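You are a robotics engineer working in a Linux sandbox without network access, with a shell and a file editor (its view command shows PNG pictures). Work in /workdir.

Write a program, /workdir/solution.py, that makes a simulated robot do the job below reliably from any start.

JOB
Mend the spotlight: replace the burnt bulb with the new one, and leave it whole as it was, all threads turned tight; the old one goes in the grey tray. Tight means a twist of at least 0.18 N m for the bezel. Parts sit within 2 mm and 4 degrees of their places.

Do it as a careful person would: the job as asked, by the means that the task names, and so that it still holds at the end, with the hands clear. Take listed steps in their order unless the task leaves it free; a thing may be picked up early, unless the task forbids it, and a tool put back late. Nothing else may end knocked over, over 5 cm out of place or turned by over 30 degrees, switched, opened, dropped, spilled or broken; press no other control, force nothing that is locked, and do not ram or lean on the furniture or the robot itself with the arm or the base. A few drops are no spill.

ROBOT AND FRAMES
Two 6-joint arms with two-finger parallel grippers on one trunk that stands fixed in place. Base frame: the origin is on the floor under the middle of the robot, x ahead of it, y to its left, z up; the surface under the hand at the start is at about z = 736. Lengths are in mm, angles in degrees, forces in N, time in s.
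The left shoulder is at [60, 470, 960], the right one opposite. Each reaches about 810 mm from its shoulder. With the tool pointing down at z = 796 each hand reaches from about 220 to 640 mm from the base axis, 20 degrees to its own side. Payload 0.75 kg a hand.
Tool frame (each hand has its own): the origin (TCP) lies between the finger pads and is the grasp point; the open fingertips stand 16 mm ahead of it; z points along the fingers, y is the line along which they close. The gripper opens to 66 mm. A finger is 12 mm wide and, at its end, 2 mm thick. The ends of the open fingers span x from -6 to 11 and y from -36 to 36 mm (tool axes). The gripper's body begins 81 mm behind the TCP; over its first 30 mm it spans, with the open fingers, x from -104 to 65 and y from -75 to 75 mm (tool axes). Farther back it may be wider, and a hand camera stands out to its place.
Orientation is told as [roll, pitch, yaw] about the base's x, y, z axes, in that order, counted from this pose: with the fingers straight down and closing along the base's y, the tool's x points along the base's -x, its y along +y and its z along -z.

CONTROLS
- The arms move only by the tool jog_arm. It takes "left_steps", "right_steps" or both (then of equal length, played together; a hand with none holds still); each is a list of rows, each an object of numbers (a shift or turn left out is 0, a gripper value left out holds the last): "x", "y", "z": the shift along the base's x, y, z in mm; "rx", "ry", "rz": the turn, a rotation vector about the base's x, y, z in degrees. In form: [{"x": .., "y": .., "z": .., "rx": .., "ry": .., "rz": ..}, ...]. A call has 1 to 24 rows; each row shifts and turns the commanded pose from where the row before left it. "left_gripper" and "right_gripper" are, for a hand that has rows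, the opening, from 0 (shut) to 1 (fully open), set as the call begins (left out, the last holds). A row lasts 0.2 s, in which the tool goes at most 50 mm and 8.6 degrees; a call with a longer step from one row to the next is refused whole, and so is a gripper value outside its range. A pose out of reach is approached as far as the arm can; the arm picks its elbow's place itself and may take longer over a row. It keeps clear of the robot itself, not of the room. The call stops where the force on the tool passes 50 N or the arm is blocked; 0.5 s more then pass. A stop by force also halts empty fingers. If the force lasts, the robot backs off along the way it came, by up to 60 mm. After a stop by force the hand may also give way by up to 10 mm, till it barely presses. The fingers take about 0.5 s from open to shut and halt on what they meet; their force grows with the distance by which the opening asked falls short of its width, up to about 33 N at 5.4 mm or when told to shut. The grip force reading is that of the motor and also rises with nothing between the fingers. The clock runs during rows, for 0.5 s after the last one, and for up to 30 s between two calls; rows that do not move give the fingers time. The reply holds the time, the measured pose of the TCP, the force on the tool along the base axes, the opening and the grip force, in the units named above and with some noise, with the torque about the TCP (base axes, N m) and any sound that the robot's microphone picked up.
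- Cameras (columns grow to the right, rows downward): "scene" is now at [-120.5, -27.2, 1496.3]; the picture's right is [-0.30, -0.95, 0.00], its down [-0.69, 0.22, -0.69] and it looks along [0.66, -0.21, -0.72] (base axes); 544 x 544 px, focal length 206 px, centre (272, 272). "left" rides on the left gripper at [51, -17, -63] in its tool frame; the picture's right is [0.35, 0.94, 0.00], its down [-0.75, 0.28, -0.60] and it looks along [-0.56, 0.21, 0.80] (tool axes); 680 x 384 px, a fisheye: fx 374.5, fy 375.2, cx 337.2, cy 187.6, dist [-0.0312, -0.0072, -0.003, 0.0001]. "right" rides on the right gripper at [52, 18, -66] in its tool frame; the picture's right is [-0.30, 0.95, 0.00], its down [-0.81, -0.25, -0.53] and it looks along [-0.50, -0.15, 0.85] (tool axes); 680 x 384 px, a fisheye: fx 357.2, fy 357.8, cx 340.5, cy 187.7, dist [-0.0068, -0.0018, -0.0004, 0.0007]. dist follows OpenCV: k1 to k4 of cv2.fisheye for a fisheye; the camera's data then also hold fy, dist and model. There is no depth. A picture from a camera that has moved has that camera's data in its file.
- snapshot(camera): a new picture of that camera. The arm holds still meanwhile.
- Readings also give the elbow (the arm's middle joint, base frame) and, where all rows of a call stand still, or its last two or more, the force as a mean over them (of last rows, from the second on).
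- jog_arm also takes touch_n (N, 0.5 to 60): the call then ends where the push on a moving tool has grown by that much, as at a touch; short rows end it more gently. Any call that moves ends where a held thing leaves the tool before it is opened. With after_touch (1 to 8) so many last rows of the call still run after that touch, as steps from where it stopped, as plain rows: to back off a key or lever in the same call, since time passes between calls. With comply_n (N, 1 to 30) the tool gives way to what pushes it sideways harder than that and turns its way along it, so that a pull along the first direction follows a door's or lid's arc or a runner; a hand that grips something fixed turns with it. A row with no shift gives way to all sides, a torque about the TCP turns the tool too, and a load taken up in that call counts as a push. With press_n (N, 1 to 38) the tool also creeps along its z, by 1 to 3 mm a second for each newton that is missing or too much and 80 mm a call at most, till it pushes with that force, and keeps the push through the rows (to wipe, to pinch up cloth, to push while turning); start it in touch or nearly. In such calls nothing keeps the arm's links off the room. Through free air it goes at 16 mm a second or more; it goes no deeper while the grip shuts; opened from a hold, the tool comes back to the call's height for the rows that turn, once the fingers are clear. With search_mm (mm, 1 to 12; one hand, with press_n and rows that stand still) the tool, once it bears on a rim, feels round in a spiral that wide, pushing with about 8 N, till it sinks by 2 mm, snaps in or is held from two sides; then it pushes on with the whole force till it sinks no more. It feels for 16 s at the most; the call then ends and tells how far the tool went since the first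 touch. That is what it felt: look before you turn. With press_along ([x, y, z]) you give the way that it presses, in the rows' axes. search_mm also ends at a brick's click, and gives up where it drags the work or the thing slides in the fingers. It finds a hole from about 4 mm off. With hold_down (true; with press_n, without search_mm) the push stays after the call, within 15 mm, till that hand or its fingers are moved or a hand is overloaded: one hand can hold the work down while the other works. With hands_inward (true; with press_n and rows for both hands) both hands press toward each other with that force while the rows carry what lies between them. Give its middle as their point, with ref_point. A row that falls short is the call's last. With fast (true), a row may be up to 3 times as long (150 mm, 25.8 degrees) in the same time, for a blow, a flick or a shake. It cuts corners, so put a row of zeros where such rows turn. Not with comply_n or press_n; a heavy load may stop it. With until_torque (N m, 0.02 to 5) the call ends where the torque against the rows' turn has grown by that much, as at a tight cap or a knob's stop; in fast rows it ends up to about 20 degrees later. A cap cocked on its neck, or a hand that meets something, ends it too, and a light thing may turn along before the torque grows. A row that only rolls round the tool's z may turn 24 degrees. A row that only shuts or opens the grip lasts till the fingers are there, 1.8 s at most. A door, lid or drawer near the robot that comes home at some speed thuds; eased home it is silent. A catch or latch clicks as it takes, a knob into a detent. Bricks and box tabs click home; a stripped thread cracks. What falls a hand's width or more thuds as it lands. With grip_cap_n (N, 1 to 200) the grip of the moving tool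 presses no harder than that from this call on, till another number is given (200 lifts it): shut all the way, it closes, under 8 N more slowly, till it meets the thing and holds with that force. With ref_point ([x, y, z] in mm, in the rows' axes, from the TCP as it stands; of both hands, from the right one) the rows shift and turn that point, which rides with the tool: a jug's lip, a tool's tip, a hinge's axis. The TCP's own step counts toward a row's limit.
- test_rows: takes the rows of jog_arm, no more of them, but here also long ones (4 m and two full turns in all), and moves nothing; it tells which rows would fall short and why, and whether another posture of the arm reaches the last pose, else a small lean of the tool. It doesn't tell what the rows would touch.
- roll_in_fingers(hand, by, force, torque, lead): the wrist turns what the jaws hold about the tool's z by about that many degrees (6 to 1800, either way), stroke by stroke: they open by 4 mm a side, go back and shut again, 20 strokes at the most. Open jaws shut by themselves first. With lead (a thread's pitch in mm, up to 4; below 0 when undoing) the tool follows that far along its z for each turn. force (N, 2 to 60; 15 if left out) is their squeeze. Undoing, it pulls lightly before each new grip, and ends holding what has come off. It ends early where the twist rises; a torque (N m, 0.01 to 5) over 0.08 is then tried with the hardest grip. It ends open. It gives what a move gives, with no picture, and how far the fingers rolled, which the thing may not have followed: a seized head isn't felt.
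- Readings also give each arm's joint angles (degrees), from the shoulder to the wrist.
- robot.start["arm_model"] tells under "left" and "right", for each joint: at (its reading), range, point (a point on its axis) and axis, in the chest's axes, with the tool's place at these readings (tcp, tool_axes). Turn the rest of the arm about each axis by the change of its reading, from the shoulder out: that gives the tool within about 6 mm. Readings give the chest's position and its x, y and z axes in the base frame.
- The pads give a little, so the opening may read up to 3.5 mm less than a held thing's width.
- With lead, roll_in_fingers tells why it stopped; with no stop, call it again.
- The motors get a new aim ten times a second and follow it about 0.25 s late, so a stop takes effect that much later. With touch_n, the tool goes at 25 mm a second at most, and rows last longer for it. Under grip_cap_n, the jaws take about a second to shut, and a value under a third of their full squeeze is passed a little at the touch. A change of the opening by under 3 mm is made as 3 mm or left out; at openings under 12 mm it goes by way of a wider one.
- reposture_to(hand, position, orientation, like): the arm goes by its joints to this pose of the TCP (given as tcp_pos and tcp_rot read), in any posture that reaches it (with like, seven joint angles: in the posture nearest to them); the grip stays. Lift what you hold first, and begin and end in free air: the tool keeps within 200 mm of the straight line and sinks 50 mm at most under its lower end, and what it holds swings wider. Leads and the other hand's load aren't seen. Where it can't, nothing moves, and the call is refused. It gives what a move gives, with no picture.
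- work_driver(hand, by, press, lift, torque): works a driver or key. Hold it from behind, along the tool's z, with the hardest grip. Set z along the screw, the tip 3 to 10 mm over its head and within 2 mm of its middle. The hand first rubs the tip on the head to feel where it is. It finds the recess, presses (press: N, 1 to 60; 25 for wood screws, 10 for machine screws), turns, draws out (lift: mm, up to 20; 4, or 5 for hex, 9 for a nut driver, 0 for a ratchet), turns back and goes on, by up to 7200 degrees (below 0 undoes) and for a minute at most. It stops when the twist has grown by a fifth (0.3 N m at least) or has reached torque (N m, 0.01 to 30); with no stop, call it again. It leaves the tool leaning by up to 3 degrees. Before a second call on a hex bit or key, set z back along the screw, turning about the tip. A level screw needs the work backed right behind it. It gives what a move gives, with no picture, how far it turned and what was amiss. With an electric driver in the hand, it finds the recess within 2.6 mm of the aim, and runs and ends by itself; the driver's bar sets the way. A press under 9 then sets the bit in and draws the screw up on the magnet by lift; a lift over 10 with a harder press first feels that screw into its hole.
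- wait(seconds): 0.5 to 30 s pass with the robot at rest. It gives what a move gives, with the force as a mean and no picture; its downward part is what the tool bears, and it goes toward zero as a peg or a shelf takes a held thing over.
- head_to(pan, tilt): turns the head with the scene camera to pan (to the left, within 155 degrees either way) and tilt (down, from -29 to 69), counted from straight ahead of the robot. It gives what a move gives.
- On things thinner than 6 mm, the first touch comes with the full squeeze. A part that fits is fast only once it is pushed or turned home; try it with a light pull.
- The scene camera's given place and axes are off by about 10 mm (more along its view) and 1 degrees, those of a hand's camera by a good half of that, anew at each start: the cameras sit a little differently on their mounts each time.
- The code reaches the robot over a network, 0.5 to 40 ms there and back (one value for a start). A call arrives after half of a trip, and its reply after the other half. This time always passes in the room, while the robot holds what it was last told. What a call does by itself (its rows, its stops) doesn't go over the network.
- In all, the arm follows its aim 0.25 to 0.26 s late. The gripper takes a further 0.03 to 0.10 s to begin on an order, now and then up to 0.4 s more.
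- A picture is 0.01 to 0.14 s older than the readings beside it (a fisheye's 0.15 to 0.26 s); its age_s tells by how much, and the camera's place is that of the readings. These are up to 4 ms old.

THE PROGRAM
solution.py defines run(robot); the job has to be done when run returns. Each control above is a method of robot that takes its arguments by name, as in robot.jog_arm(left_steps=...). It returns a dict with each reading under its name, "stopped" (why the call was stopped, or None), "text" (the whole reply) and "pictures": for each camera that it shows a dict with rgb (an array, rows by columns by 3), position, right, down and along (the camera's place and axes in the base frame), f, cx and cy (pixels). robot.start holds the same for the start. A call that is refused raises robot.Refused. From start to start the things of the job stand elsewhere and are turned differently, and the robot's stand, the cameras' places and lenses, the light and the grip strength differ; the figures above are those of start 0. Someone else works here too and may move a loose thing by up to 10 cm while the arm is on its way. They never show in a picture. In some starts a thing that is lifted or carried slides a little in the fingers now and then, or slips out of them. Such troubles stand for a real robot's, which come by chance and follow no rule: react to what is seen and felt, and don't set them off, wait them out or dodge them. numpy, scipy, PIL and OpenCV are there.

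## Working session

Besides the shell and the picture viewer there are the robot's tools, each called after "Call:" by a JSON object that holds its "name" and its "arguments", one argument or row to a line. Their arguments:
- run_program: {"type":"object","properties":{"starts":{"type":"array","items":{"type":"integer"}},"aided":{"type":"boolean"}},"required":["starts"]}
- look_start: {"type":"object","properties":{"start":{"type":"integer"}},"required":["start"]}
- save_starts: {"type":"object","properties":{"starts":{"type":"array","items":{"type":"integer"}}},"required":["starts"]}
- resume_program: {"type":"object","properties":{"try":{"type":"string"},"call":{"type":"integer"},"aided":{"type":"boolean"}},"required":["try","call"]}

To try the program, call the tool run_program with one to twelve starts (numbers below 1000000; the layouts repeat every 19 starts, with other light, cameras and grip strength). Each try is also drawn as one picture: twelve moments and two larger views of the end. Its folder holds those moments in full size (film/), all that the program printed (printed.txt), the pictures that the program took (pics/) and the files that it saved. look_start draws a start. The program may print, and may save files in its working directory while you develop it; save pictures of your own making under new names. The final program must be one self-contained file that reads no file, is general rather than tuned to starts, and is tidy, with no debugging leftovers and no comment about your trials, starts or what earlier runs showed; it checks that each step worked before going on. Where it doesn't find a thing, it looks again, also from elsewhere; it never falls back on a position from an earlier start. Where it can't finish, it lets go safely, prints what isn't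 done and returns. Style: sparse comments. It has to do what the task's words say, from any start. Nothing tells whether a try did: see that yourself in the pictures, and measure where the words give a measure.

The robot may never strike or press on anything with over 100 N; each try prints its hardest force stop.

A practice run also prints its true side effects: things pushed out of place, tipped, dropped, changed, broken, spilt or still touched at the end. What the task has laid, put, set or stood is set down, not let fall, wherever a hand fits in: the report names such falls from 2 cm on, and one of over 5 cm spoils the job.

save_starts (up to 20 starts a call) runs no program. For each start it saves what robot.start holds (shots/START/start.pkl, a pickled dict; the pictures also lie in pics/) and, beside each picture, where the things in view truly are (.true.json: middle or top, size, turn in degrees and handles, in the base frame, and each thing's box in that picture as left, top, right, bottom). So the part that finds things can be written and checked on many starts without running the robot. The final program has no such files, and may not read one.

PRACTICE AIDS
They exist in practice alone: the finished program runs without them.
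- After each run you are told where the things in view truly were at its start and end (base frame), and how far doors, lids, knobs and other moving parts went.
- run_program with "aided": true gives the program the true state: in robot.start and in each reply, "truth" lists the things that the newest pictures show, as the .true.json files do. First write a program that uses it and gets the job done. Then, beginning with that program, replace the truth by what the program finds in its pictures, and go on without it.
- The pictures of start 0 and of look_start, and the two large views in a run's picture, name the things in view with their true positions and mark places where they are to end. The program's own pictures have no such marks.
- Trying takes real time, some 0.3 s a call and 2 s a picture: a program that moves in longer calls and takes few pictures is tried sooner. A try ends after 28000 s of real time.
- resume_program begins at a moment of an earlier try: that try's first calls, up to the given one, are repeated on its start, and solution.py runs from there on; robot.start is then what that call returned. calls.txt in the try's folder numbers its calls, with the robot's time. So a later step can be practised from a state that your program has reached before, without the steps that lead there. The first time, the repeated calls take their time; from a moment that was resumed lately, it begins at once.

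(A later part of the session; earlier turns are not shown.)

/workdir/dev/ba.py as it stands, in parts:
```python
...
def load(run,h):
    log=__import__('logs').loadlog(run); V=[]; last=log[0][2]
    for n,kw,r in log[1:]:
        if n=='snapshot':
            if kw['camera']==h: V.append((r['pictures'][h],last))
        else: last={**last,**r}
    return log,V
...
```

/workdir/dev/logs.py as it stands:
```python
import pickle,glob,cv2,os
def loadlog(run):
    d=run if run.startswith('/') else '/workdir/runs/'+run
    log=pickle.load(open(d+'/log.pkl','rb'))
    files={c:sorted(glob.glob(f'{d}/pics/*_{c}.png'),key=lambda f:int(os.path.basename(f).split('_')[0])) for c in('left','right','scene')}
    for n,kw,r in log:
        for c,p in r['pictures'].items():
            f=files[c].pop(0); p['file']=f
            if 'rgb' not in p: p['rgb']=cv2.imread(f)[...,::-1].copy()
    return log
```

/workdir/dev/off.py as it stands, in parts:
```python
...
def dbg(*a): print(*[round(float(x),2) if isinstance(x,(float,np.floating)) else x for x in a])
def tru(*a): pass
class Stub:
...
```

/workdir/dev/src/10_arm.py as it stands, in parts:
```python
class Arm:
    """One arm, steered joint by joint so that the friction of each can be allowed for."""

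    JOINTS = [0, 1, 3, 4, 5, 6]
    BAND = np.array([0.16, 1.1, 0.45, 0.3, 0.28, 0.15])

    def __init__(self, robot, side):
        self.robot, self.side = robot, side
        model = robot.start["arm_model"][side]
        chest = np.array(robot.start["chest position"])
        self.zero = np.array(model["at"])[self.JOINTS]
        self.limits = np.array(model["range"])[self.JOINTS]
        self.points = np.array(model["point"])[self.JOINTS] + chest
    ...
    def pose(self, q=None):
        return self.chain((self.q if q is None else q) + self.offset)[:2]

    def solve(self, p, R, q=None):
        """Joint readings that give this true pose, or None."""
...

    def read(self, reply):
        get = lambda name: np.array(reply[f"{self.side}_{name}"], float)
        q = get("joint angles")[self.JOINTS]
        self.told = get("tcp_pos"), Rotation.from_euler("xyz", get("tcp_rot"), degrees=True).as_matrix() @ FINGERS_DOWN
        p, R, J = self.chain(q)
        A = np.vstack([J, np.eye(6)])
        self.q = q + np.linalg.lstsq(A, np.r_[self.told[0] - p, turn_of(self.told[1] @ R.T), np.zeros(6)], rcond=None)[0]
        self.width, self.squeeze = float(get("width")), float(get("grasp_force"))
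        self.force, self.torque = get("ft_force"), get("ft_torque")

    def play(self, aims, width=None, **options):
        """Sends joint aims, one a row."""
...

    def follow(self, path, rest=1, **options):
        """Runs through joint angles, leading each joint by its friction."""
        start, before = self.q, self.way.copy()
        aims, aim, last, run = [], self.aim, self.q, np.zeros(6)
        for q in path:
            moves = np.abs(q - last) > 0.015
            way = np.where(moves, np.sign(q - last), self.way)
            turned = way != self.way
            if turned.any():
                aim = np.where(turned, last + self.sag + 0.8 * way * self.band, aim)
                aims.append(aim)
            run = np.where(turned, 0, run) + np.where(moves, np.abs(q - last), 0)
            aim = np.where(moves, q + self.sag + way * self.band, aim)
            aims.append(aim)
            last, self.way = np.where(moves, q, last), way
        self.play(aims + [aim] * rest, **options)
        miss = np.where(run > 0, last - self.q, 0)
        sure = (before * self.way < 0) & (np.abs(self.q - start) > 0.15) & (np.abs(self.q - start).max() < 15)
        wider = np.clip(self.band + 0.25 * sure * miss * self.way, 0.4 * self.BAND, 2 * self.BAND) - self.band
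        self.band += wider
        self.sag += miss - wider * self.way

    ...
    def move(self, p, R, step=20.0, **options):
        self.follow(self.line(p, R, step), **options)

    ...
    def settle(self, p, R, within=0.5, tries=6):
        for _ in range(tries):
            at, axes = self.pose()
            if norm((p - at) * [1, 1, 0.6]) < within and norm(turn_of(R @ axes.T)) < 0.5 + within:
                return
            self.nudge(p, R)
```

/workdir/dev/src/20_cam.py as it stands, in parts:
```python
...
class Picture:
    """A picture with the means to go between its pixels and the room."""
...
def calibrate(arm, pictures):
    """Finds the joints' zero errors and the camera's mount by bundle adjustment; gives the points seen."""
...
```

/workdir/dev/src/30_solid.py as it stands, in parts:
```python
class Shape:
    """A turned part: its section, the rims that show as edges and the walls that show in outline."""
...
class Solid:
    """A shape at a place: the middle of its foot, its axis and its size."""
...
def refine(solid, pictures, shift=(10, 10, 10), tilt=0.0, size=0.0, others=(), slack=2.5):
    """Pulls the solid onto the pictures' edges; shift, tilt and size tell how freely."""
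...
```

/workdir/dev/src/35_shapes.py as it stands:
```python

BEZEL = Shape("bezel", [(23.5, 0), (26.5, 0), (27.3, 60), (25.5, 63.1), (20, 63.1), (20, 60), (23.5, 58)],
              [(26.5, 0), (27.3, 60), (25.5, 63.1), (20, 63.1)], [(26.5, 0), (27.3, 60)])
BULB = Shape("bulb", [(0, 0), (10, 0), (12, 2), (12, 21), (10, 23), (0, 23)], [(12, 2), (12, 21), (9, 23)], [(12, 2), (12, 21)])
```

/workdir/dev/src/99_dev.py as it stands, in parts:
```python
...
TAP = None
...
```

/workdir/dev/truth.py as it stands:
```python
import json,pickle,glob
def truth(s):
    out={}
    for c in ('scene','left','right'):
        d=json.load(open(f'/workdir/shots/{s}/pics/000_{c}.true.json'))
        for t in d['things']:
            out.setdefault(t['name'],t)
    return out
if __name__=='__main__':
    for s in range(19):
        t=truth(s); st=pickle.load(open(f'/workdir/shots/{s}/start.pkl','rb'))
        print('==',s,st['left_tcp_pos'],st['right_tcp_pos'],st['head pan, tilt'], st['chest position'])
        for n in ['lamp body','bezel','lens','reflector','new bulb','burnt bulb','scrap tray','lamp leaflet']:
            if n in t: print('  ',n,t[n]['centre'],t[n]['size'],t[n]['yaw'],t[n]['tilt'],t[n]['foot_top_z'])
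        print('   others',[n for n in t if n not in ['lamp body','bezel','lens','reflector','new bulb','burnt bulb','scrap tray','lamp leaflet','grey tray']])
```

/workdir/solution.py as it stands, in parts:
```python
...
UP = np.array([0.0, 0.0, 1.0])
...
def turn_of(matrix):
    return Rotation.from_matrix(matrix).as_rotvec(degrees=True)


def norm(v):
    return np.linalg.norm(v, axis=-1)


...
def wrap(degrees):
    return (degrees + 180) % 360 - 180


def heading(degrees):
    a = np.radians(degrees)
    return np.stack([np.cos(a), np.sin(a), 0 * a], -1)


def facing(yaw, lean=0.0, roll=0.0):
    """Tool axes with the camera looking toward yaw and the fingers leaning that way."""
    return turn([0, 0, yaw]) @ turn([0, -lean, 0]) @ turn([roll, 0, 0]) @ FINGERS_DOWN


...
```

View /workdir/dev/m.png

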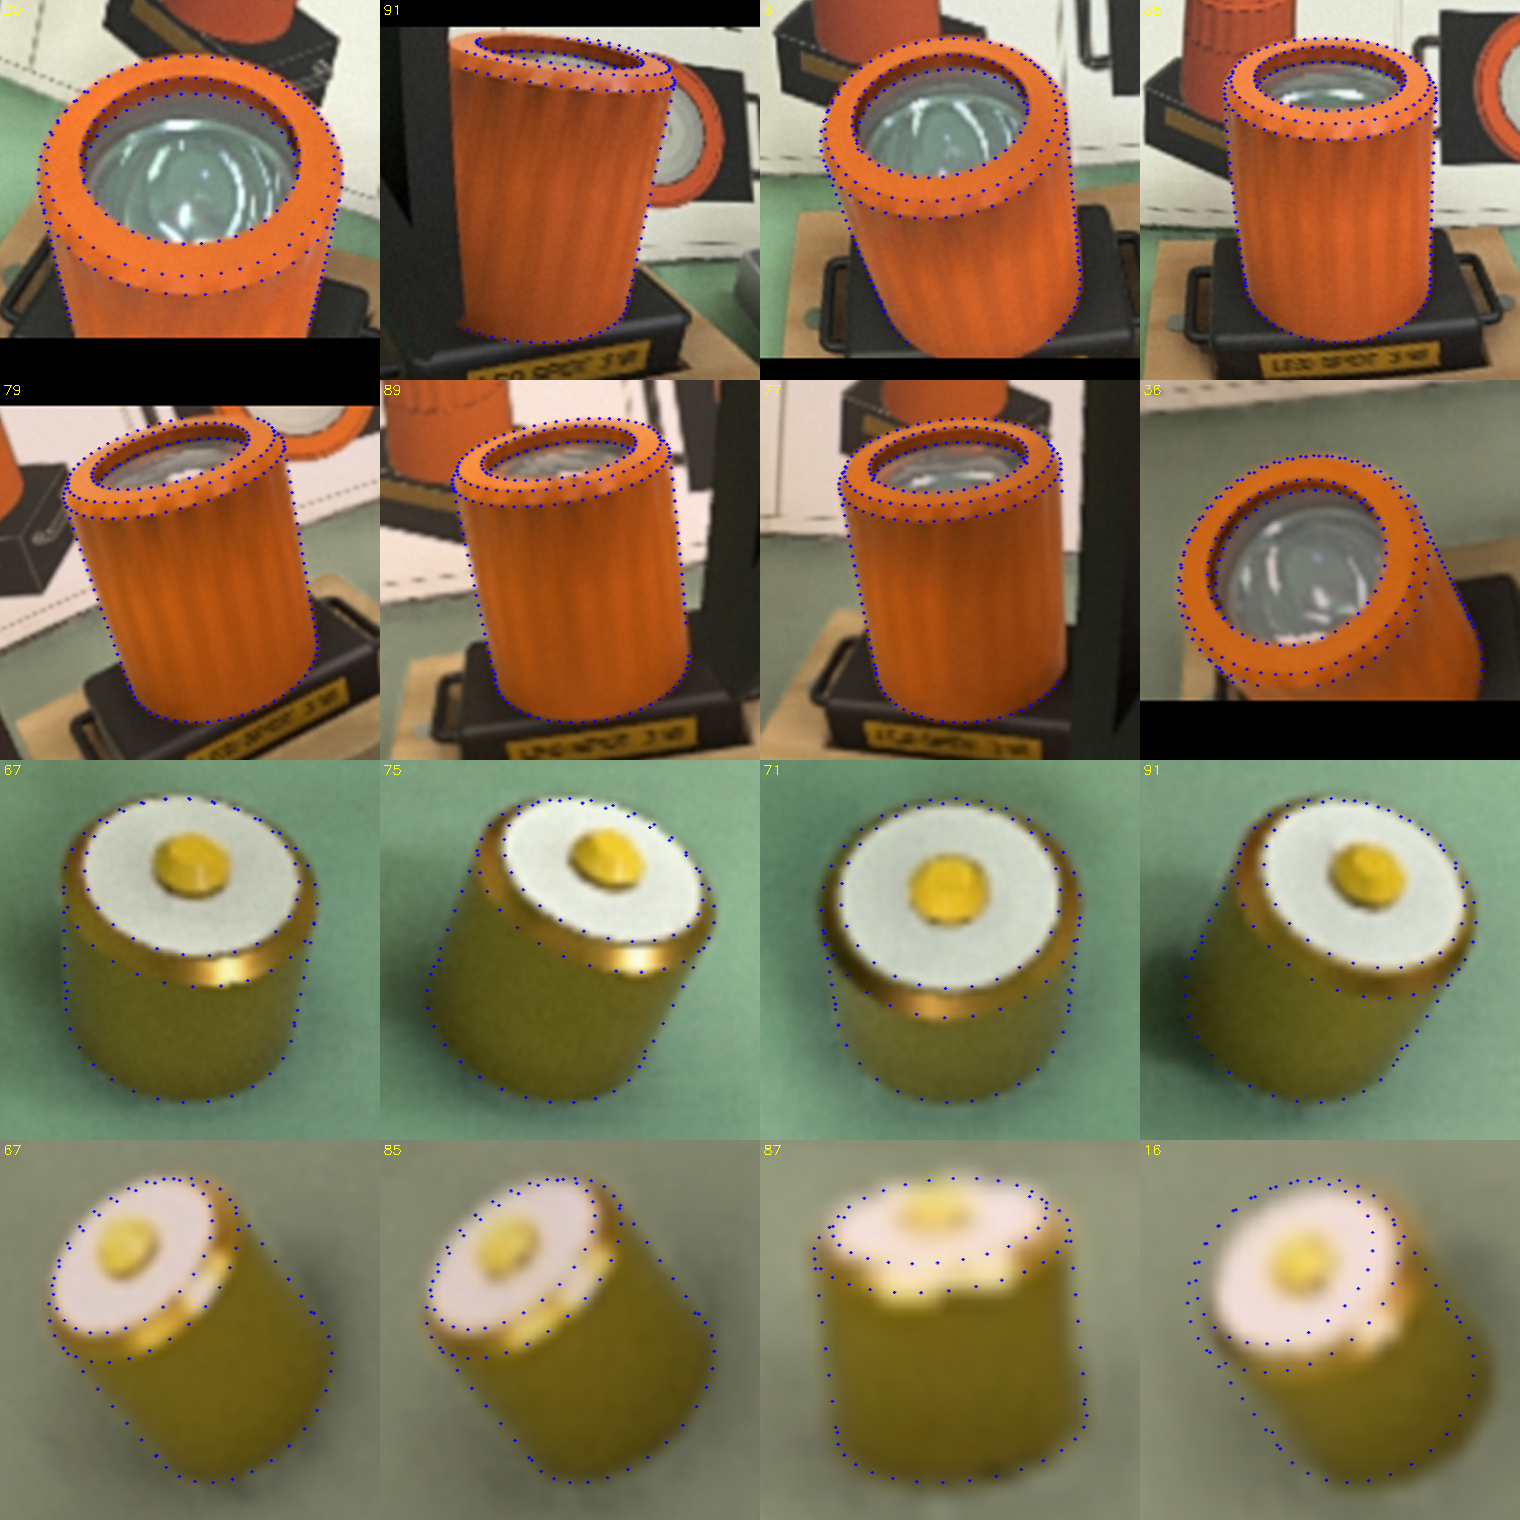

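```bash
cd /workdir; python3 - <<'EOF'
import pickle
s=pickle.load(open('shots/0/start.pkl','rb'))
print(s['arm_model']['left']); print(s['arm_model']['right'])
print(s['text'])
EOF
cd dev; python3 truth.py | cut -c1-150 | grep -v others | awk '/==/{print; next} /lamp body|new bulb|scrap tray|leaflet/{print}'
```

```text
{'at': [41.25, 10.18, 0.01, 83.1, -0.03, 87.58, 41.16], 'range': [[-175.0, 175.0], [-104.0, 70.0], [0.0, 0.0], [2.0, 178.0], [-175.0, 175.0], [-105.0, 126.0], [-175.0, 175.0]], 'point': [[60.0, 470.0, -48.1], [60.0, 470.0, 0.0], [60.0, 470.0, 0.0], [143.9, 396.4, 284.7], [294.1, 264.7, 273.3], [369.1, 198.9, 267.6], [368.0, 200.0, 162.9]], 'axis': [[0.0, 0.0, -1.0], [0.6594, 0.7518, 0.0], [0.0, 0.0, 0.0], [0.6594, 0.7518, 0.0], [-0.7506, 0.6583, 0.0572], [0.6594, 0.7518, 0.0005], [0.0109, -0.0102, 0.9999]], 'slides': [False, False, False, False, False, False, False], 'tcp': [367.0, 200.9, 67.9], 'tool_axes': [[-0.9999, 0.0007, 0.0101], [0.0008, 0.9999, 0.0102], [-0.0101, 0.0102, -0.9999]]}
{'at': [61.53, 23.77, 0.0, 59.03, -0.05, 98.06, 61.55], 'range': [[-175.0, 175.0], [-104.0, 70.0], [0.0, 0.0], [2.0, 178.0], [-175.0, 175.0], [-105.0, 126.0], [-175.0, 175.0]], 'point': [[60.0, -470.0, -48.0], [60.0, -470.0, 0.0], [60.0, -470.0, 0.0], [143.6, -315.8, 250.6], [238.2, -141.4, 275.6], [285.5, -54.2, 288.2], [284.8, -55.6, 183.4]], 'axis': [[0.0, 0.0, 1.0], [-0.8791, 0.4767, 0.0], [0.0, 0.0, 0.0], [-0.8791, 0.4767, 0.0], [0.4729, 0.8721, 0.1254], [-0.879, 0.4768, -0.0009], [-0.0064, -0.0136, -0.9999]], 'slides': [False, False, False, False, False, False, False], 'tcp': [284.3, -56.9, 88.5], 'tool_axes': [[-1.0, 0.0013, 0.0055], [0.0012, 0.9999, -0.0136], [-0.0056, -0.0136, -0.9999]]}
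t: 0.0
left_tcp_pos: [367.0, 200.9, 1028.0]
left_tcp_rot: [0.6, 0.6, -0.1]
left_ft_force: [-0.5, 0.8, 0.9]
left_ft_torque: [-0.01, -0.02, -0.02]
left_width: 66.0
left_grasp_force: 0.0
left_joint angles: [41.3, 10.2, 0.0, 83.1, 0.0, 87.6, 41.2]
left_elbow: [144.1, 395.8, 1245.3]
right_tcp_pos: [284.4, -57.0, 1048.5]
right_tcp_rot: [-0.8, 0.3, -0.1]
right_ft_force: [0.0, -0.4, 0.0]
right_ft_torque: [0.01, -0.01, 0.0]
right_width: 66.0
right_grasp_force: 0.0
right_joint angles: [61.5, 23.8, 0.0, 59.0, -0.1, 98.1, 61.5]
right_elbow: [143.0, -316.0, 1211.0]
chest position: [-0.1, -0.2, 960.0]
chest axes: [[1.0, -0.0004, 0.0], [0.0004, 1.0, 0.0], [0.0, 0.0, 1.0]]
head pan, tilt: [-17.5, 46.3]
== 0 [367.0, 200.9, 1028.0] [284.4, -57.0, 1048.5] [-17.5, 46.3] [-0.1, -0.2, 960.0]
   lamp body [479.0, 91.0, 766.0] [104.0, 54.0, 43.0] -76.0 0 [745.0, 788.0]
   new bulb [372.0, 52.0, 750.0] [26.0, 26.0, 27.0] -159.0 0 [736.0, 763.0]
   scrap tray [508.0, -63.0, 748.0] [103.0, 80.0, 24.0] -92.0 0 [736.0, 760.0]
   lamp leaflet [642.0, 138.0, 860.0] [393.0, 180.0, 249.0] -80.0 0 [736.0, 985.0]
== 1 [325.2, 140.8, 1009.9] [275.5, -88.3, 1053.2] [-15.7, 40.9] [-0.2, 0.1, 960.0]
   lamp body [476.0, 52.0, 765.0] [92.0, 48.0, 38.0] -82.0 0 [746.0, 784.0]
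   new bulb [561.0, -29.0, 750.0] [23.0, 23.0, 24.0] -48.0 0 [738.0, 762.0]
   scrap tray [399.0, -17.0, 750.0] [94.0, 86.0, 25.0] -72.0 0 [738.0, 763.0]
   lamp leaflet [687.0, 85.0, 865.0] [404.0, 185.0, 255.0] -83.0 0 [738.0, 993.0]
== 2 [355.6, 396.5, 1088.8] [354.1, 15.4, 968.6] [8.9, 61.1] [-0.1, -0.1, 960.0]
   lamp body [482.0, 199.0, 766.0] [103.0, 53.0, 43.0] -75.0 0 [744.0, 787.0]
   new bulb [372.0, 289.0, 749.0] [26.0, 26.0, 27.0] -130.0 0 [736.0, 763.0]
   scrap tray [436.0, 34.0, 748.0] [103.0, 84.0, 25.0] -99.0 0 [736.0, 761.0]
== 3 [344.5, 81.8, 1007.1] [319.8, -152.0, 1051.5] [-13.7, 50.3] [0.1, 0.1, 960.0]
   lamp body [472.0, -68.0, 773.0] [98.0, 50.0, 40.0] -83.0 0 [753.0, 793.0]
   new bulb [410.0, 137.0, 758.0] [24.0, 24.0, 25.0] 175.0 0 [745.0, 770.0]
   scrap tray [432.0, -193.0, 757.0] [103.0, 85.0, 23.0] -94.0 0 [745.0, 769.0]
   lamp leaflet [657.0, -26.0, 873.0] [405.0, 186.0, 256.0] -82.0 0 [745.0, 1001.0]
== 4 [350.8, 48.4, 972.7] [368.8, -275.0, 1040.1] [-22.7, 57.2] [-0.1, 0.1, 960.0]
   lamp body [460.0, -106.0, 772.0] [96.0, 49.0, 40.0] -101.0 0 [752.0, 792.0]
   new bulb [318.0, -128.0, 757.0] [24.0, 24.0, 25.0] -94.0 0 [744.0, 769.0]
   scrap tray [339.0, -221.0, 757.0] [93.0, 81.0, 24.0] -107.0 0 [744.0, 769.0]
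== 5 [347.6, 68.1, 1014.3] [300.9, -187.1, 1102.2] [-19.1, 58.9] [-0.0, 0.1, 960.1]
   lamp body [478.0, -83.0, 762.0] [90.0, 47.0, 37.0] -98.0 0 [743.0, 780.0]
   new bulb [443.0, -165.0, 747.0] [22.0, 22.0, 23.0] 81.0 0 [736.0, 759.0]
   scrap tray [363.0, -167.0, 748.0] [106.0, 88.0, 25.0] -94.0 0 [736.0, 761.0]
   lamp leaflet [656.0, -84.0, 860.0] [395.0, 181.0, 249.0] -95.0 0 [736.0, 985.0]
== 6 [324.9, 142.5, 1056.4] [319.7, -151.5, 1024.6] [-5.6, 43.7] [0.0, -0.1, 960.0]
   lamp body [447.0, 14.0, 770.0] [100.0, 52.0, 41.0] -79.0 0 [749.0, 791.0]
   new bulb [394.0, 144.0, 754.0] [25.0, 25.0, 26.0] -43.0 0 [741.0, 767.0]
   scrap tray [415.0, -114.0, 754.0] [98.0, 92.0, 25.0] -92.0 0 [741.0, 766.0]
== 7 [336.5, 248.0, 1087.1] [286.4, -43.4, 1037.0] [-7.9, 48.1] [-0.1, -0.0, 960.0]
   lamp body [487.0, 110.0, 768.0] [101.0, 52.0, 42.0] -77.0 0 [748.0, 789.0]
   new bulb [381.0, 63.0, 752.0] [25.0, 25.0, 26.0] 32.0 0 [739.0, 766.0]
   scrap tray [476.0, -32.0, 752.0] [103.0, 86.0, 26.0] -85.0 0 [739.0, 765.0]
== 8 [423.0, 235.1, 1002.9] [328.5, -132.7, 1050.9] [16.4, 58.2] [-0.1, 0.1, 959.8]
   lamp body [471.0, 45.0, 765.0] [97.0, 50.0, 40.0] -91.0 0 [745.0, 785.0]
   new bulb [539.0, 157.0, 750.0] [24.0, 24.0, 25.0] -142.0 0 [737.0, 763.0]
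   scrap tray [381.0, -10.0, 751.0] [101.0, 82.0, 27.0] -92.0 0 [737.0, 764.0]
== 9 [352.8, 26.8, 985.3] [292.2, -200.8, 1111.8] [-18.0, 52.7] [0.0, -0.0, 960.1]
   lamp body [470.0, -120.0, 769.0] [91.0, 47.0, 37.0] -99.0 0 [750.0, 788.0]
   new bulb [568.0, 10.0, 754.0] [22.0, 22.0, 24.0] -129.0 0 [743.0, 766.0]
   scrap tray [351.0, -234.0, 756.0] [107.0, 90.0, 27.0] -97.0 0 [743.0, 769.0]
   lamp leaflet [684.0, -137.0, 868.0] [398.0, 183.0, 252.0] -98.0 0 [743.0, 994.0]
== 10 [318.9, 154.8, 1044.9] [345.7, -73.8, 982.1] [12.0, 58.2] [0.2, -0.2, 959.9]
   lamp body [517.0, 84.0, 766.0] [90.0, 46.0, 37.0] -89.0 0 [747.0, 784.0]
   new bulb [447.0, 103.0, 751.0] [22.0, 22.0, 23.0] -137.0 0 [740.0, 763.0]
   scrap tray [418.0, -22.0, 752.0] [107.0, 90.0, 25.0] -108.0 0 [740.0, 765.0]
== 11 [281.6, 69.0, 1049.0] [397.3, -234.5, 1027.2] [-1.6, 46.3] [-0.1, 0.1, 960.0]
   lamp body [499.0, -94.0, 772.0] [91.0, 47.0, 37.0] -96.0 0 [753.0, 791.0]
   new bulb [488.0, 61.0, 758.0] [22.0, 22.0, 24.0] 27.0 0 [746.0, 769.0]
   scrap tray [406.0, -217.0, 758.0] [102.0, 84.0, 25.0] -117.0 0 [746.0, 770.0]
== 12 [272.5, 101.6, 1069.9] [358.4, -216.3, 1059.3] [-24.0, 43.8] [0.0, -0.0, 959.9]
   lamp body [474.0, -41.0, 759.0] [94.0, 48.0, 39.0] -90.0 0 [740.0, 778.0]
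   scrap tray [380.0, -152.0, 745.0] [101.0, 82.0, 25.0] -95.0 0 [732.0, 757.0]
== 13 [281.2, 73.3, 1073.0] [411.8, -251.3, 1009.9] [-2.0, 48.9] [0.1, -0.2, 960.1]
   lamp body [478.0, -47.0, 758.0] [92.0, 47.0, 38.0] -81.0 0 [739.0, 777.0]
   new bulb [492.0, 75.0, 743.0] [23.0, 23.0, 24.0] 101.0 0 [731.0, 755.0]
   scrap tray [461.0, -172.0, 745.0] [101.0, 84.0, 26.0] -64.0 0 [731.0, 758.0]
== 14 [393.8, 360.6, 1056.9] [349.3, -58.4, 1008.5] [24.7, 63.2] [-0.2, 0.1, 959.9]
   lamp body [446.0, 73.0, 762.0] [103.0, 53.0, 43.0] -92.0 0 [741.0, 783.0]
   new bulb [486.0, 194.0, 746.0] [26.0, 26.0, 27.0] 11.0 0 [732.0, 759.0]
   scrap tray [345.0, 186.0, 745.0] [105.0, 91.0, 25.0] 177.0 0 [732.0, 757.0]
== 15 [303.4, 182.8, 1098.9] [343.6, -82.4, 969.0] [-11.5, 61.3] [-0.1, -0.1, 960.0]
   lamp body [462.0, 50.0, 769.0] [96.0, 49.0, 39.0] -79.0 0 [749.0, 788.0]
   new bulb [330.0, 134.0, 754.0] [24.0, 24.0, 25.0] 134.0 0 [741.0, 766.0]
   scrap tray [442.0, -74.0, 753.0] [107.0, 88.0, 23.0] -84.0 0 [741.0, 764.0]
== 16 [306.9, 176.9, 1071.2] [346.6, -70.2, 971.0] [6.7, 54.8] [-0.0, 0.1, 960.0]
   lamp body [467.0, 129.0, 771.0] [94.0, 48.0, 39.0] -80.0 0 [752.0, 790.0]
   new bulb [381.0, 80.0, 756.0] [23.0, 23.0, 24.0] -139.0 0 [744.0, 768.0]
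   scrap tray [480.0, -5.0, 756.0] [98.0, 79.0, 24.0] -68.0 0 [744.0, 768.0]
== 17 [341.6, 242.5, 1068.6] [341.0, -92.1, 973.7] [-5.8, 61.5] [-0.0, -0.1, 960.1]
   lamp body [438.0, 110.0, 757.0] [90.0, 47.0, 37.0] -87.0 0 [738.0, 775.0]
   new bulb [358.0, 57.0, 742.0] [22.0, 22.0, 23.0] 113.0 0 [731.0, 754.0]
   scrap tray [486.0, 7.0, 744.0] [93.0, 82.0, 27.0] -78.0 0 [731.0, 758.0]
== 18 [288.0, 30.1, 1048.2] [332.5, -316.9, 1070.3] [-28.7, 64.7] [-0.1, -0.2, 959.9]
   lamp body [460.0, -151.0, 769.0] [103.0, 53.0, 42.0] -100.0 0 [747.0, 790.0]
   new bulb [457.0, -259.0, 752.0] [25.0, 25.0, 27.0] -61.0 0 [739.0, 766.0]
   scrap tray [379.0, -29.0, 751.0] [99.0, 82.0, 25.0] 168.0 0 [739.0, 764.0]
```

```bash
cd /workdir/dev; python3 - <<'EOF'
s=open('src/10_arm.py').read()
s=s.replace("BAND = np.array([0.16, 1.1, 0.45, 0.3, 0.28, 0.15])","BAND = np.array([0.1, 1.3, 0.27, 0.13, 0.13, 0.15])")
s=s.replace('''    def read(self, reply):''','''    def stretch(self, p, R):
        return norm(p - 200 * R[:, 2] - self.shoulder)

    def reaches(self, p, R, most=590.0):
        q = self.solve(p, R, self.guess(p, R)) if 370 < self.stretch(p, R) < most else None
        return q is not None and q[4] > 20 and abs(q[3]) < 80 and abs(q[5]) < 160

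    def guess(self, p, R):
        sense, out = -np.sign(self.shoulder[1]), self.bearing(p)
        return np.array([sense * out, -40, 100, 0, 60, sense * wrap(out - np.degrees(np.arctan2(-R[1, 0], -R[0, 0])))])

    def bearing(self, p):
        return np.degrees(np.arctan2(p[1] - self.shoulder[1], p[0] - self.shoulder[0]))

    def read(self, reply):''')
s=s.replace("def follow(self, path, rest=1, **options):","def follow(self, path, rest=1, free=True, **options):")
s=s.replace('''        miss = np.where(run > 0, last - self.q, 0)
''','''        miss = np.where(run > 0, last - self.q, 0) * free
''')
s=s.replace("self.sag += miss - wider * self.way","self.sag += 0.6 * (miss - wider * self.way)")
s=s.replace("0.25 * sure * miss * self.way, 0.4 * self.BAND, 2 * self.BAND)","0.2 * sure * miss * self.way, 0.5 * self.BAND, 1.8 * self.BAND)")
s+='''
    def grip(self, width, **options):
        self.play([self.aim] * 2, width, **options)

    def snap(self):
        return Picture(self.robot.snapshot(camera=self.side)["pictures"][self.side], self)
'''
open('src/10_arm.py','w').write(s)
open('src/35_shapes.py','w').write('''

BEZEL = Shape("bezel", [(23.5, 0), (27.6, 0), (27.5, 60), (25.6, 63), (19.4, 63), (19.4, 58.6), (23.5, 58.6)],
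              [(27.6, 0), (27.5, 60), (25.6, 63), (19.4, 63), (19.4, 58.6)], [(27.6, 0), (27.5, 60)])
BULB = Shape("bulb", [(0, 0), (10.5, 0), (11.9, 1.3), (11.9, 20.2), (9.9, 22.2), (0, 22.2)],
             [(11.9, 1.3), (11.9, 20.2), (9.9, 22.2)], [(11.9, 1.3), (11.9, 20.2)])
''')
EOF
cat > x_common.py <<'EOF'


GAZE = np.array([-0.5, 0.0, 0.866])


def viewpoint(arm, target, R, distance):
    return target - R @ (distance * GAZE + arm.mount[0] * [1, 0, 1])


def prepare(robot):
    arms = {h: Arm(robot, h) for h in ('left', 'right')}
    for h, sg in (('left', 1), ('right', -1)):
        arms[h].move(np.array([300, 380. * sg, 1050]), facing(-20 * sg), step=40)
    robot.head_to(pan=0, tilt=50); robot.snapshot(camera='scene')
    L = np.array(TAP.truth['bezel']['centre']); a = arms['left' if L[1] > 0 else 'right']
    sg = np.sign(a.shoulder[1]); P = []
    for dx, dy, yaw, lean, roll, dist in ((-40, 130, 20, -5, 0, 260), (20, 20, -10, 30, 10, 330), (40, 0, -55, 25, -10, 330), (0, 0, -65, 5, 10, 230), (-60, -80, -60, 10, -8, 260),
                                          (20, -30, -30, 25, -12, 310), (20, 0, 15, 20, -10, 290), (0, 0, 10, 0, -15, 220), (-70, 0, -10, -15, -10, 230), (30, 40, -20, 10, 12, 250), (0, 0, -35, 15, 0, 240)):
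        R = facing(sg * yaw, lean, sg * roll); p = viewpoint(a, L + [dx, sg * dy, 0], R, dist); p[2] = max(p[2], 905)
        while a.stretch(p, R) > 580: p -= 5 * heading(a.bearing(p))
        while a.stretch(p, R) < 385: p += 5 * heading(a.bearing(p))
        if not a.reaches(p, R): dbg('no', p, a.solve(p, R)); continue
        a.follow(list(np.linspace(a.q, a.solve(p, R, a.guess(p, R)), 16)[1:]), rest=3); P.append(a.snap())
    X = calibrate(a, P)
    t = TAP.truth['bezel']; f = np.r_[L[:2], t['foot_top_z'][0]]
    b = fit(Solid(BEZEL, f, 1.0), P, (20, 20, 10), size=.05, step=3); dbg('bezel', b.foot, b.foot - f, b.scale, TAP.truth['lamp body']['size'][0] / 97, b.match)
    return a, P, b


def st(a, tag, p=None, R=None):
    at, ax = a.pose()
    dbg(tag, at, '' if p is None else at - p, '' if R is None else turn_of(ax @ R.T), 'w', a.width, a.squeeze, 'F', a.force, 'T', a.torque, 'lag', a.aim - a.q)
EOF
cat > x1.py <<'EOF'


def run(robot):
    a, P, b = prepare(robot)
    out = a.bearing(b.foot); top = b.at(63)
    R = facing(out, 0)
    a.move(top + 50 * UP, R, rest=3); Q = [a.snap()]
    a.move(top + 22 * UP, R, step=8, rest=3); Q.append(a.snap())
    c = refine(b, Q, (3, 3, 3)); dbg('near', c.foot - b.foot, c.match); b = c; top = b.at(63)
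    p = top - 5 * UP
    a.settle(top + 20 * UP, R); st(a, 'over', top + 20 * UP, R)
    a.move(p, R, step=5); st(a, 'down', p, R); a.settle(p, R); st(a, 'set', p, R)
    a.play([a.aim] * 2); c = refine(b, [a.snap()], (3, 3, 3)); dbg('at', c.foot - b.foot, c.match); tru('bezel', 'lamp body')
    for k in range(12):
        R0, R1 = facing(out - 60), facing(out + 60)
        a.move(p, R0); a.settle(p, R0, 0.8); st(a, 'back', p, R0)
        a.grip(0); st(a, 'shut', p, R0)
        a.move(p + 0.1 * UP, facing(out - 45), free=False); st(a, 'turn', p, facing(out - 45))
        p = p + 1 * UP
        a.move(p, R1, free=False); st(a, 'turn', p, R1)
        a.grip(66); st(a, 'open', p, R1)
        a.move(p, R, rest=3)
        c = refine(c, [a.snap()], (3, 3, 3)); dbg('at', c.foot - b.foot, c.match); tru('bezel', 'lamp body')
        p = c.at(63) - 5 * UP
EOF
cat > mk.sh <<'EOF'
#!/bin/bash
cd /workdir/dev; cat src/[0-8]*.py "$@" src/99_dev.py > /workdir/solution.py; python3 -m py_compile /workdir/solution.py
EOF
chmod +x mk.sh; ./mk.sh x_common.py x1.py
cat > t1.py <<'EOF'
from off import *
for h in ('left','right'):
    a=Arm(Stub(pickle.load(open('/workdir/shots/0/start.pkl','rb'))),h); sg=np.sign(a.shoulder[1])
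    for y in (-60,0,60):
        p=np.array([470,100*sg,830.]); R=facing(a.bearing(p)+y); print(a.guess(p,R),a.solve(p,R,a.guess(p,R)),a.stretch(p,R))
EOF
python3 t1.py
```

```text
[ 42.04 -40.   100.     0.    60.   -60.  ] [ 42.05  48.58  57.7   -0.04  73.75 -60.03] 556.627388833859
[ 42.04 -40.   100.     0.    60.    -0.  ] [42.04 48.58 57.7  -0.   73.77 -0.05] 556.627388833859
[ 42.04 -40.   100.     0.    60.    60.  ] [42.03 48.55 57.76  0.04 73.72 59.93] 556.627388833859
[ 42.07 -40.   100.     0.    60.    60.  ] [42.07 48.63 57.61  0.04 73.78 59.94] 556.8932123845648
[ 42.07 -40.   100.     0.    60.     0.  ] [42.07 48.64 57.6  -0.   73.81 -0.05] 556.8932123845648
[ 42.07 -40.   100.     0.    60.   -60.  ] [ 42.08  48.63  57.62  -0.04  73.78 -60.03] 556.8932123845648
```

```bash
cd /workdir/dev; sed -i 's/-40, 100, 0, 60, sense/40, 65, 0, 70, sense/' src/10_arm.py; ./mk.sh x_common.py x1.py
```

```text
(no output)
```

Call:
{"name": "run_program", "arguments": {
  "starts": [16],
  "aided": true
}}

```text
start 16: the program ran to its end; ended at 295 s after 154 calls; force stops 0; side effects: the hand isn't clear of sl lens; picture: runs/010_start16/film.png
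truly, at the start (base frame, mm): new bulb middle [381.0, 80.0, 756.0], turned -139.0 degrees; reflector middle [467.0, 129.0, 813.0], turned -80.0 degrees; lens middle [467.0, 129.0, 831.0], turned -80.0 degrees; bezel middle [467.0, 129.0, 811.0], turned -80.0 degrees; grey tray top [480.0, -5.0, 748.0], turned -68.0 degrees; terminal block middle [380.0, -157.0, 761.0], turned -103.0 degrees; scrap tray middle [480.0, -5.0, 756.0], turned -68.0 degrees; terminal block middle [451.0, -205.0, 761.0], turned -90.0 degrees; terminal block middle [390.0, -241.0, 761.0], turned -80.0 degrees; terminal block middle [416.0, -284.0, 761.0], turned -90.0 degrees; terminal block middle [523.0, -210.0, 761.0], turned -81.0 degrees; lamp body middle [467.0, 129.0, 771.0], turned -80.0 degrees; terminal block middle [477.0, -274.0, 761.0], turned -80.0 degrees; terminal block middle [376.0, -337.0, 761.0], turned -95.0 degrees; terminal block middle [436.0, -344.0, 761.0], turned -56.0 degrees; black plug middle [296.0, 369.0, 751.0], turned -80.0 degrees
truly, at the end (base frame, mm): new bulb middle [381.0, 80.0, 756.0], turned -139.0 degrees; reflector middle [468.0, 128.0, 813.0], turned -79.0 degrees; lens middle [468.0, 128.0, 831.0], turned -78.0 degrees; bezel middle [468.0, 128.0, 817.0], turned -85.0 degrees; grey tray top [480.0, -5.0, 748.0], turned -68.0 degrees; lamp body middle [468.0, 128.0, 771.0], turned -80.0 degrees; scrap tray middle [480.0, -5.0, 756.0], turned -68.0 degrees; lamp leaflet middle [678.0, 191.0, 872.0], turned -76.0 degrees; blue plug middle [453.0, 398.0, 751.0], turned -80.0 degrees; red plug middle [336.0, 371.0, 751.0], turned -80.0 degrees; white plug middle [374.0, 389.0, 751.0], turned -80.0 degrees; yellow plug middle [412.0, 403.0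, 751.0], turned -80.0 degrees; black plug middle [296.0, 369.0, 751.0], turned -80.0 degrees; terminal block middle [380.0, -157.0, 761.0], turned -103.0 degrees; terminal block middle [376.0, -337.0, 761.0], turned -95.0 degrees; terminal block middle [436.0, -344.0, 761.0], turned -56.0 degrees
.01 -1.45 -0.16] w 51.7 33.0 F [ 9.2 -6.9 -5.2] T [-0.07  0.12  0.  ] lag [ 0.06 -1.1  -2.32 -0.11  1.35  0.17]
#138 open [458.19 122.72 836.95] [-1.22  0.4  -0.24] [ 0.07 -1.53 -0.14] w 65.8 0.0 F [ 9.6 -8.  -5.4] T [0.03 0.17 0.02] lag [ 0.05 -1.09 -2.32 -0.01  1.37  0.1 ]
#140 at [ 0.92 -0.21  5.53] 0.72
      true bezel [468.0, 128.0, 817.0] yaw 37.0 tilt 0 [786.0, 847.0]
      true lamp body [468.0, 128.0, 771.0] yaw -80.0 tilt 0 [752.0, 790.0]
#141 back [460.29 122.23 837.3 ] [ 0.25 -0.01  0.98] [0.49 0.76 0.26] w 65.8 0.0 F [-15.2  14.3   0. ] T [-0.37 -0.21  0.02] lag [ 0.56  0.23 -0.49 -1.19 -1.12  0.47]
#142 shut [460.27 121.97 837.38] [ 0.24 -0.27  1.05] [ 0.57  0.67 -0.35] w 52.0 33.3 F [-15.3  14.5   0.8] T [-0.2  -0.38  0.01] lag [ 0.5   0.22 -0.44 -1.06 -1.13  0.97]
#143 turn [459.54 122.21 837.64] [-0.5  -0.02  1.32] [-0.02  0.04 -0.37] w 52.0 33.1 F [ 17.9 -15.6  -2.6] T [0.29 0.37 0.01] lag [ 0.48 -2.01 -0.23 -1.17 -1.05  1.07]
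#144 turn [460.07 122.59 837.42] [0.03 0.36 0.1 ] [ 0.28 -1.5  -0.97] w 52.0 33.2 F [-5.8  4.5  7.9] T [ 0.24 -0.06 -0.12] lag [-0.08  1.23 -2.43  0.27  0.67  0.81]
#145 open [461.18 121.42 837.19] [ 1.14 -0.82 -0.13] [-0.03 -1.82 -0.08] w 65.8 0.0 F [-4.1  2.9  2.9] T [0.33 0.24 0.03] lag [-0.09  1.19 -2.41  0.26  1.13 -0.09]
#147 at [ 0.59 -0.36  5.43] 0.72
      true bezel [468.0, 128.0, 817.0] yaw 156.0 tilt 0 [786.0, 847.0]
      true lamp body [468.0, 128.0, 771.0] yaw -80.0 tilt 0 [752.0, 790.0]
#148 back [460.   121.86 837.39] [ 0.29 -0.23  1.16] [ 0.41  0.66 -0.07] w 65.8 0.0 F [-16.5  14.7  -0.6] T [-0.37 -0.27  0.03] lag [ 0.33  0.31 -0.46 -1.31 -1.12  0.76]
#149 shut [460.38 121.96 837.37] [ 0.67 -0.12  1.15] [ 0.51  0.61 -0.14] w 51.2 33.4 F [-16.1  12.4  -0.3] T [-0.23 -0.35 -0.04] lag [ 0.33  0.24 -0.33 -1.2  -1.21  0.79]
#150 turn [459.83 122.4  837.64] [0.12 0.31 1.42] [ 0.08  0.09 -0.27] w 51.2 32.7 F [ 18.7 -16.5  -3.4] T [ 0.3   0.39 -0.03] lag [ 0.55 -2.09  0.09 -1.26 -1.35  1.19]
#151 turn [458.09 122.32 838.25] [-1.62  0.24  1.02] [ 0.01 -1.57 -0.3 ] w 51.2 33.2 F [ 11.7 -10.9  -2.9] T [ 0.23  0.35 -0.02] lag [ 0.01 -0.89 -2.22 -0.01  1.05  0.28]
#152 open [458.49 122.22 838.33] [-1.22  0.13  1.11] [-0.04 -1.67 -0.25] w 66.0 0.1 F [ 12.2 -10.4  -4.3] T [0.19 0.39 0.07] lag [ 0.02 -0.88 -2.22  0.03  1.15  0.23]
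#154 at [ 1.22 -0.68  5.72] 0.71
      true bezel [468.0, 128.0, 817.0] yaw -85.0 tilt 0 [786.0, 847.0]
      true lamp body [468.0, 128.0, 771.0] yaw -80.0 tilt 0 [752.0, 790.0]
cpu 7
```

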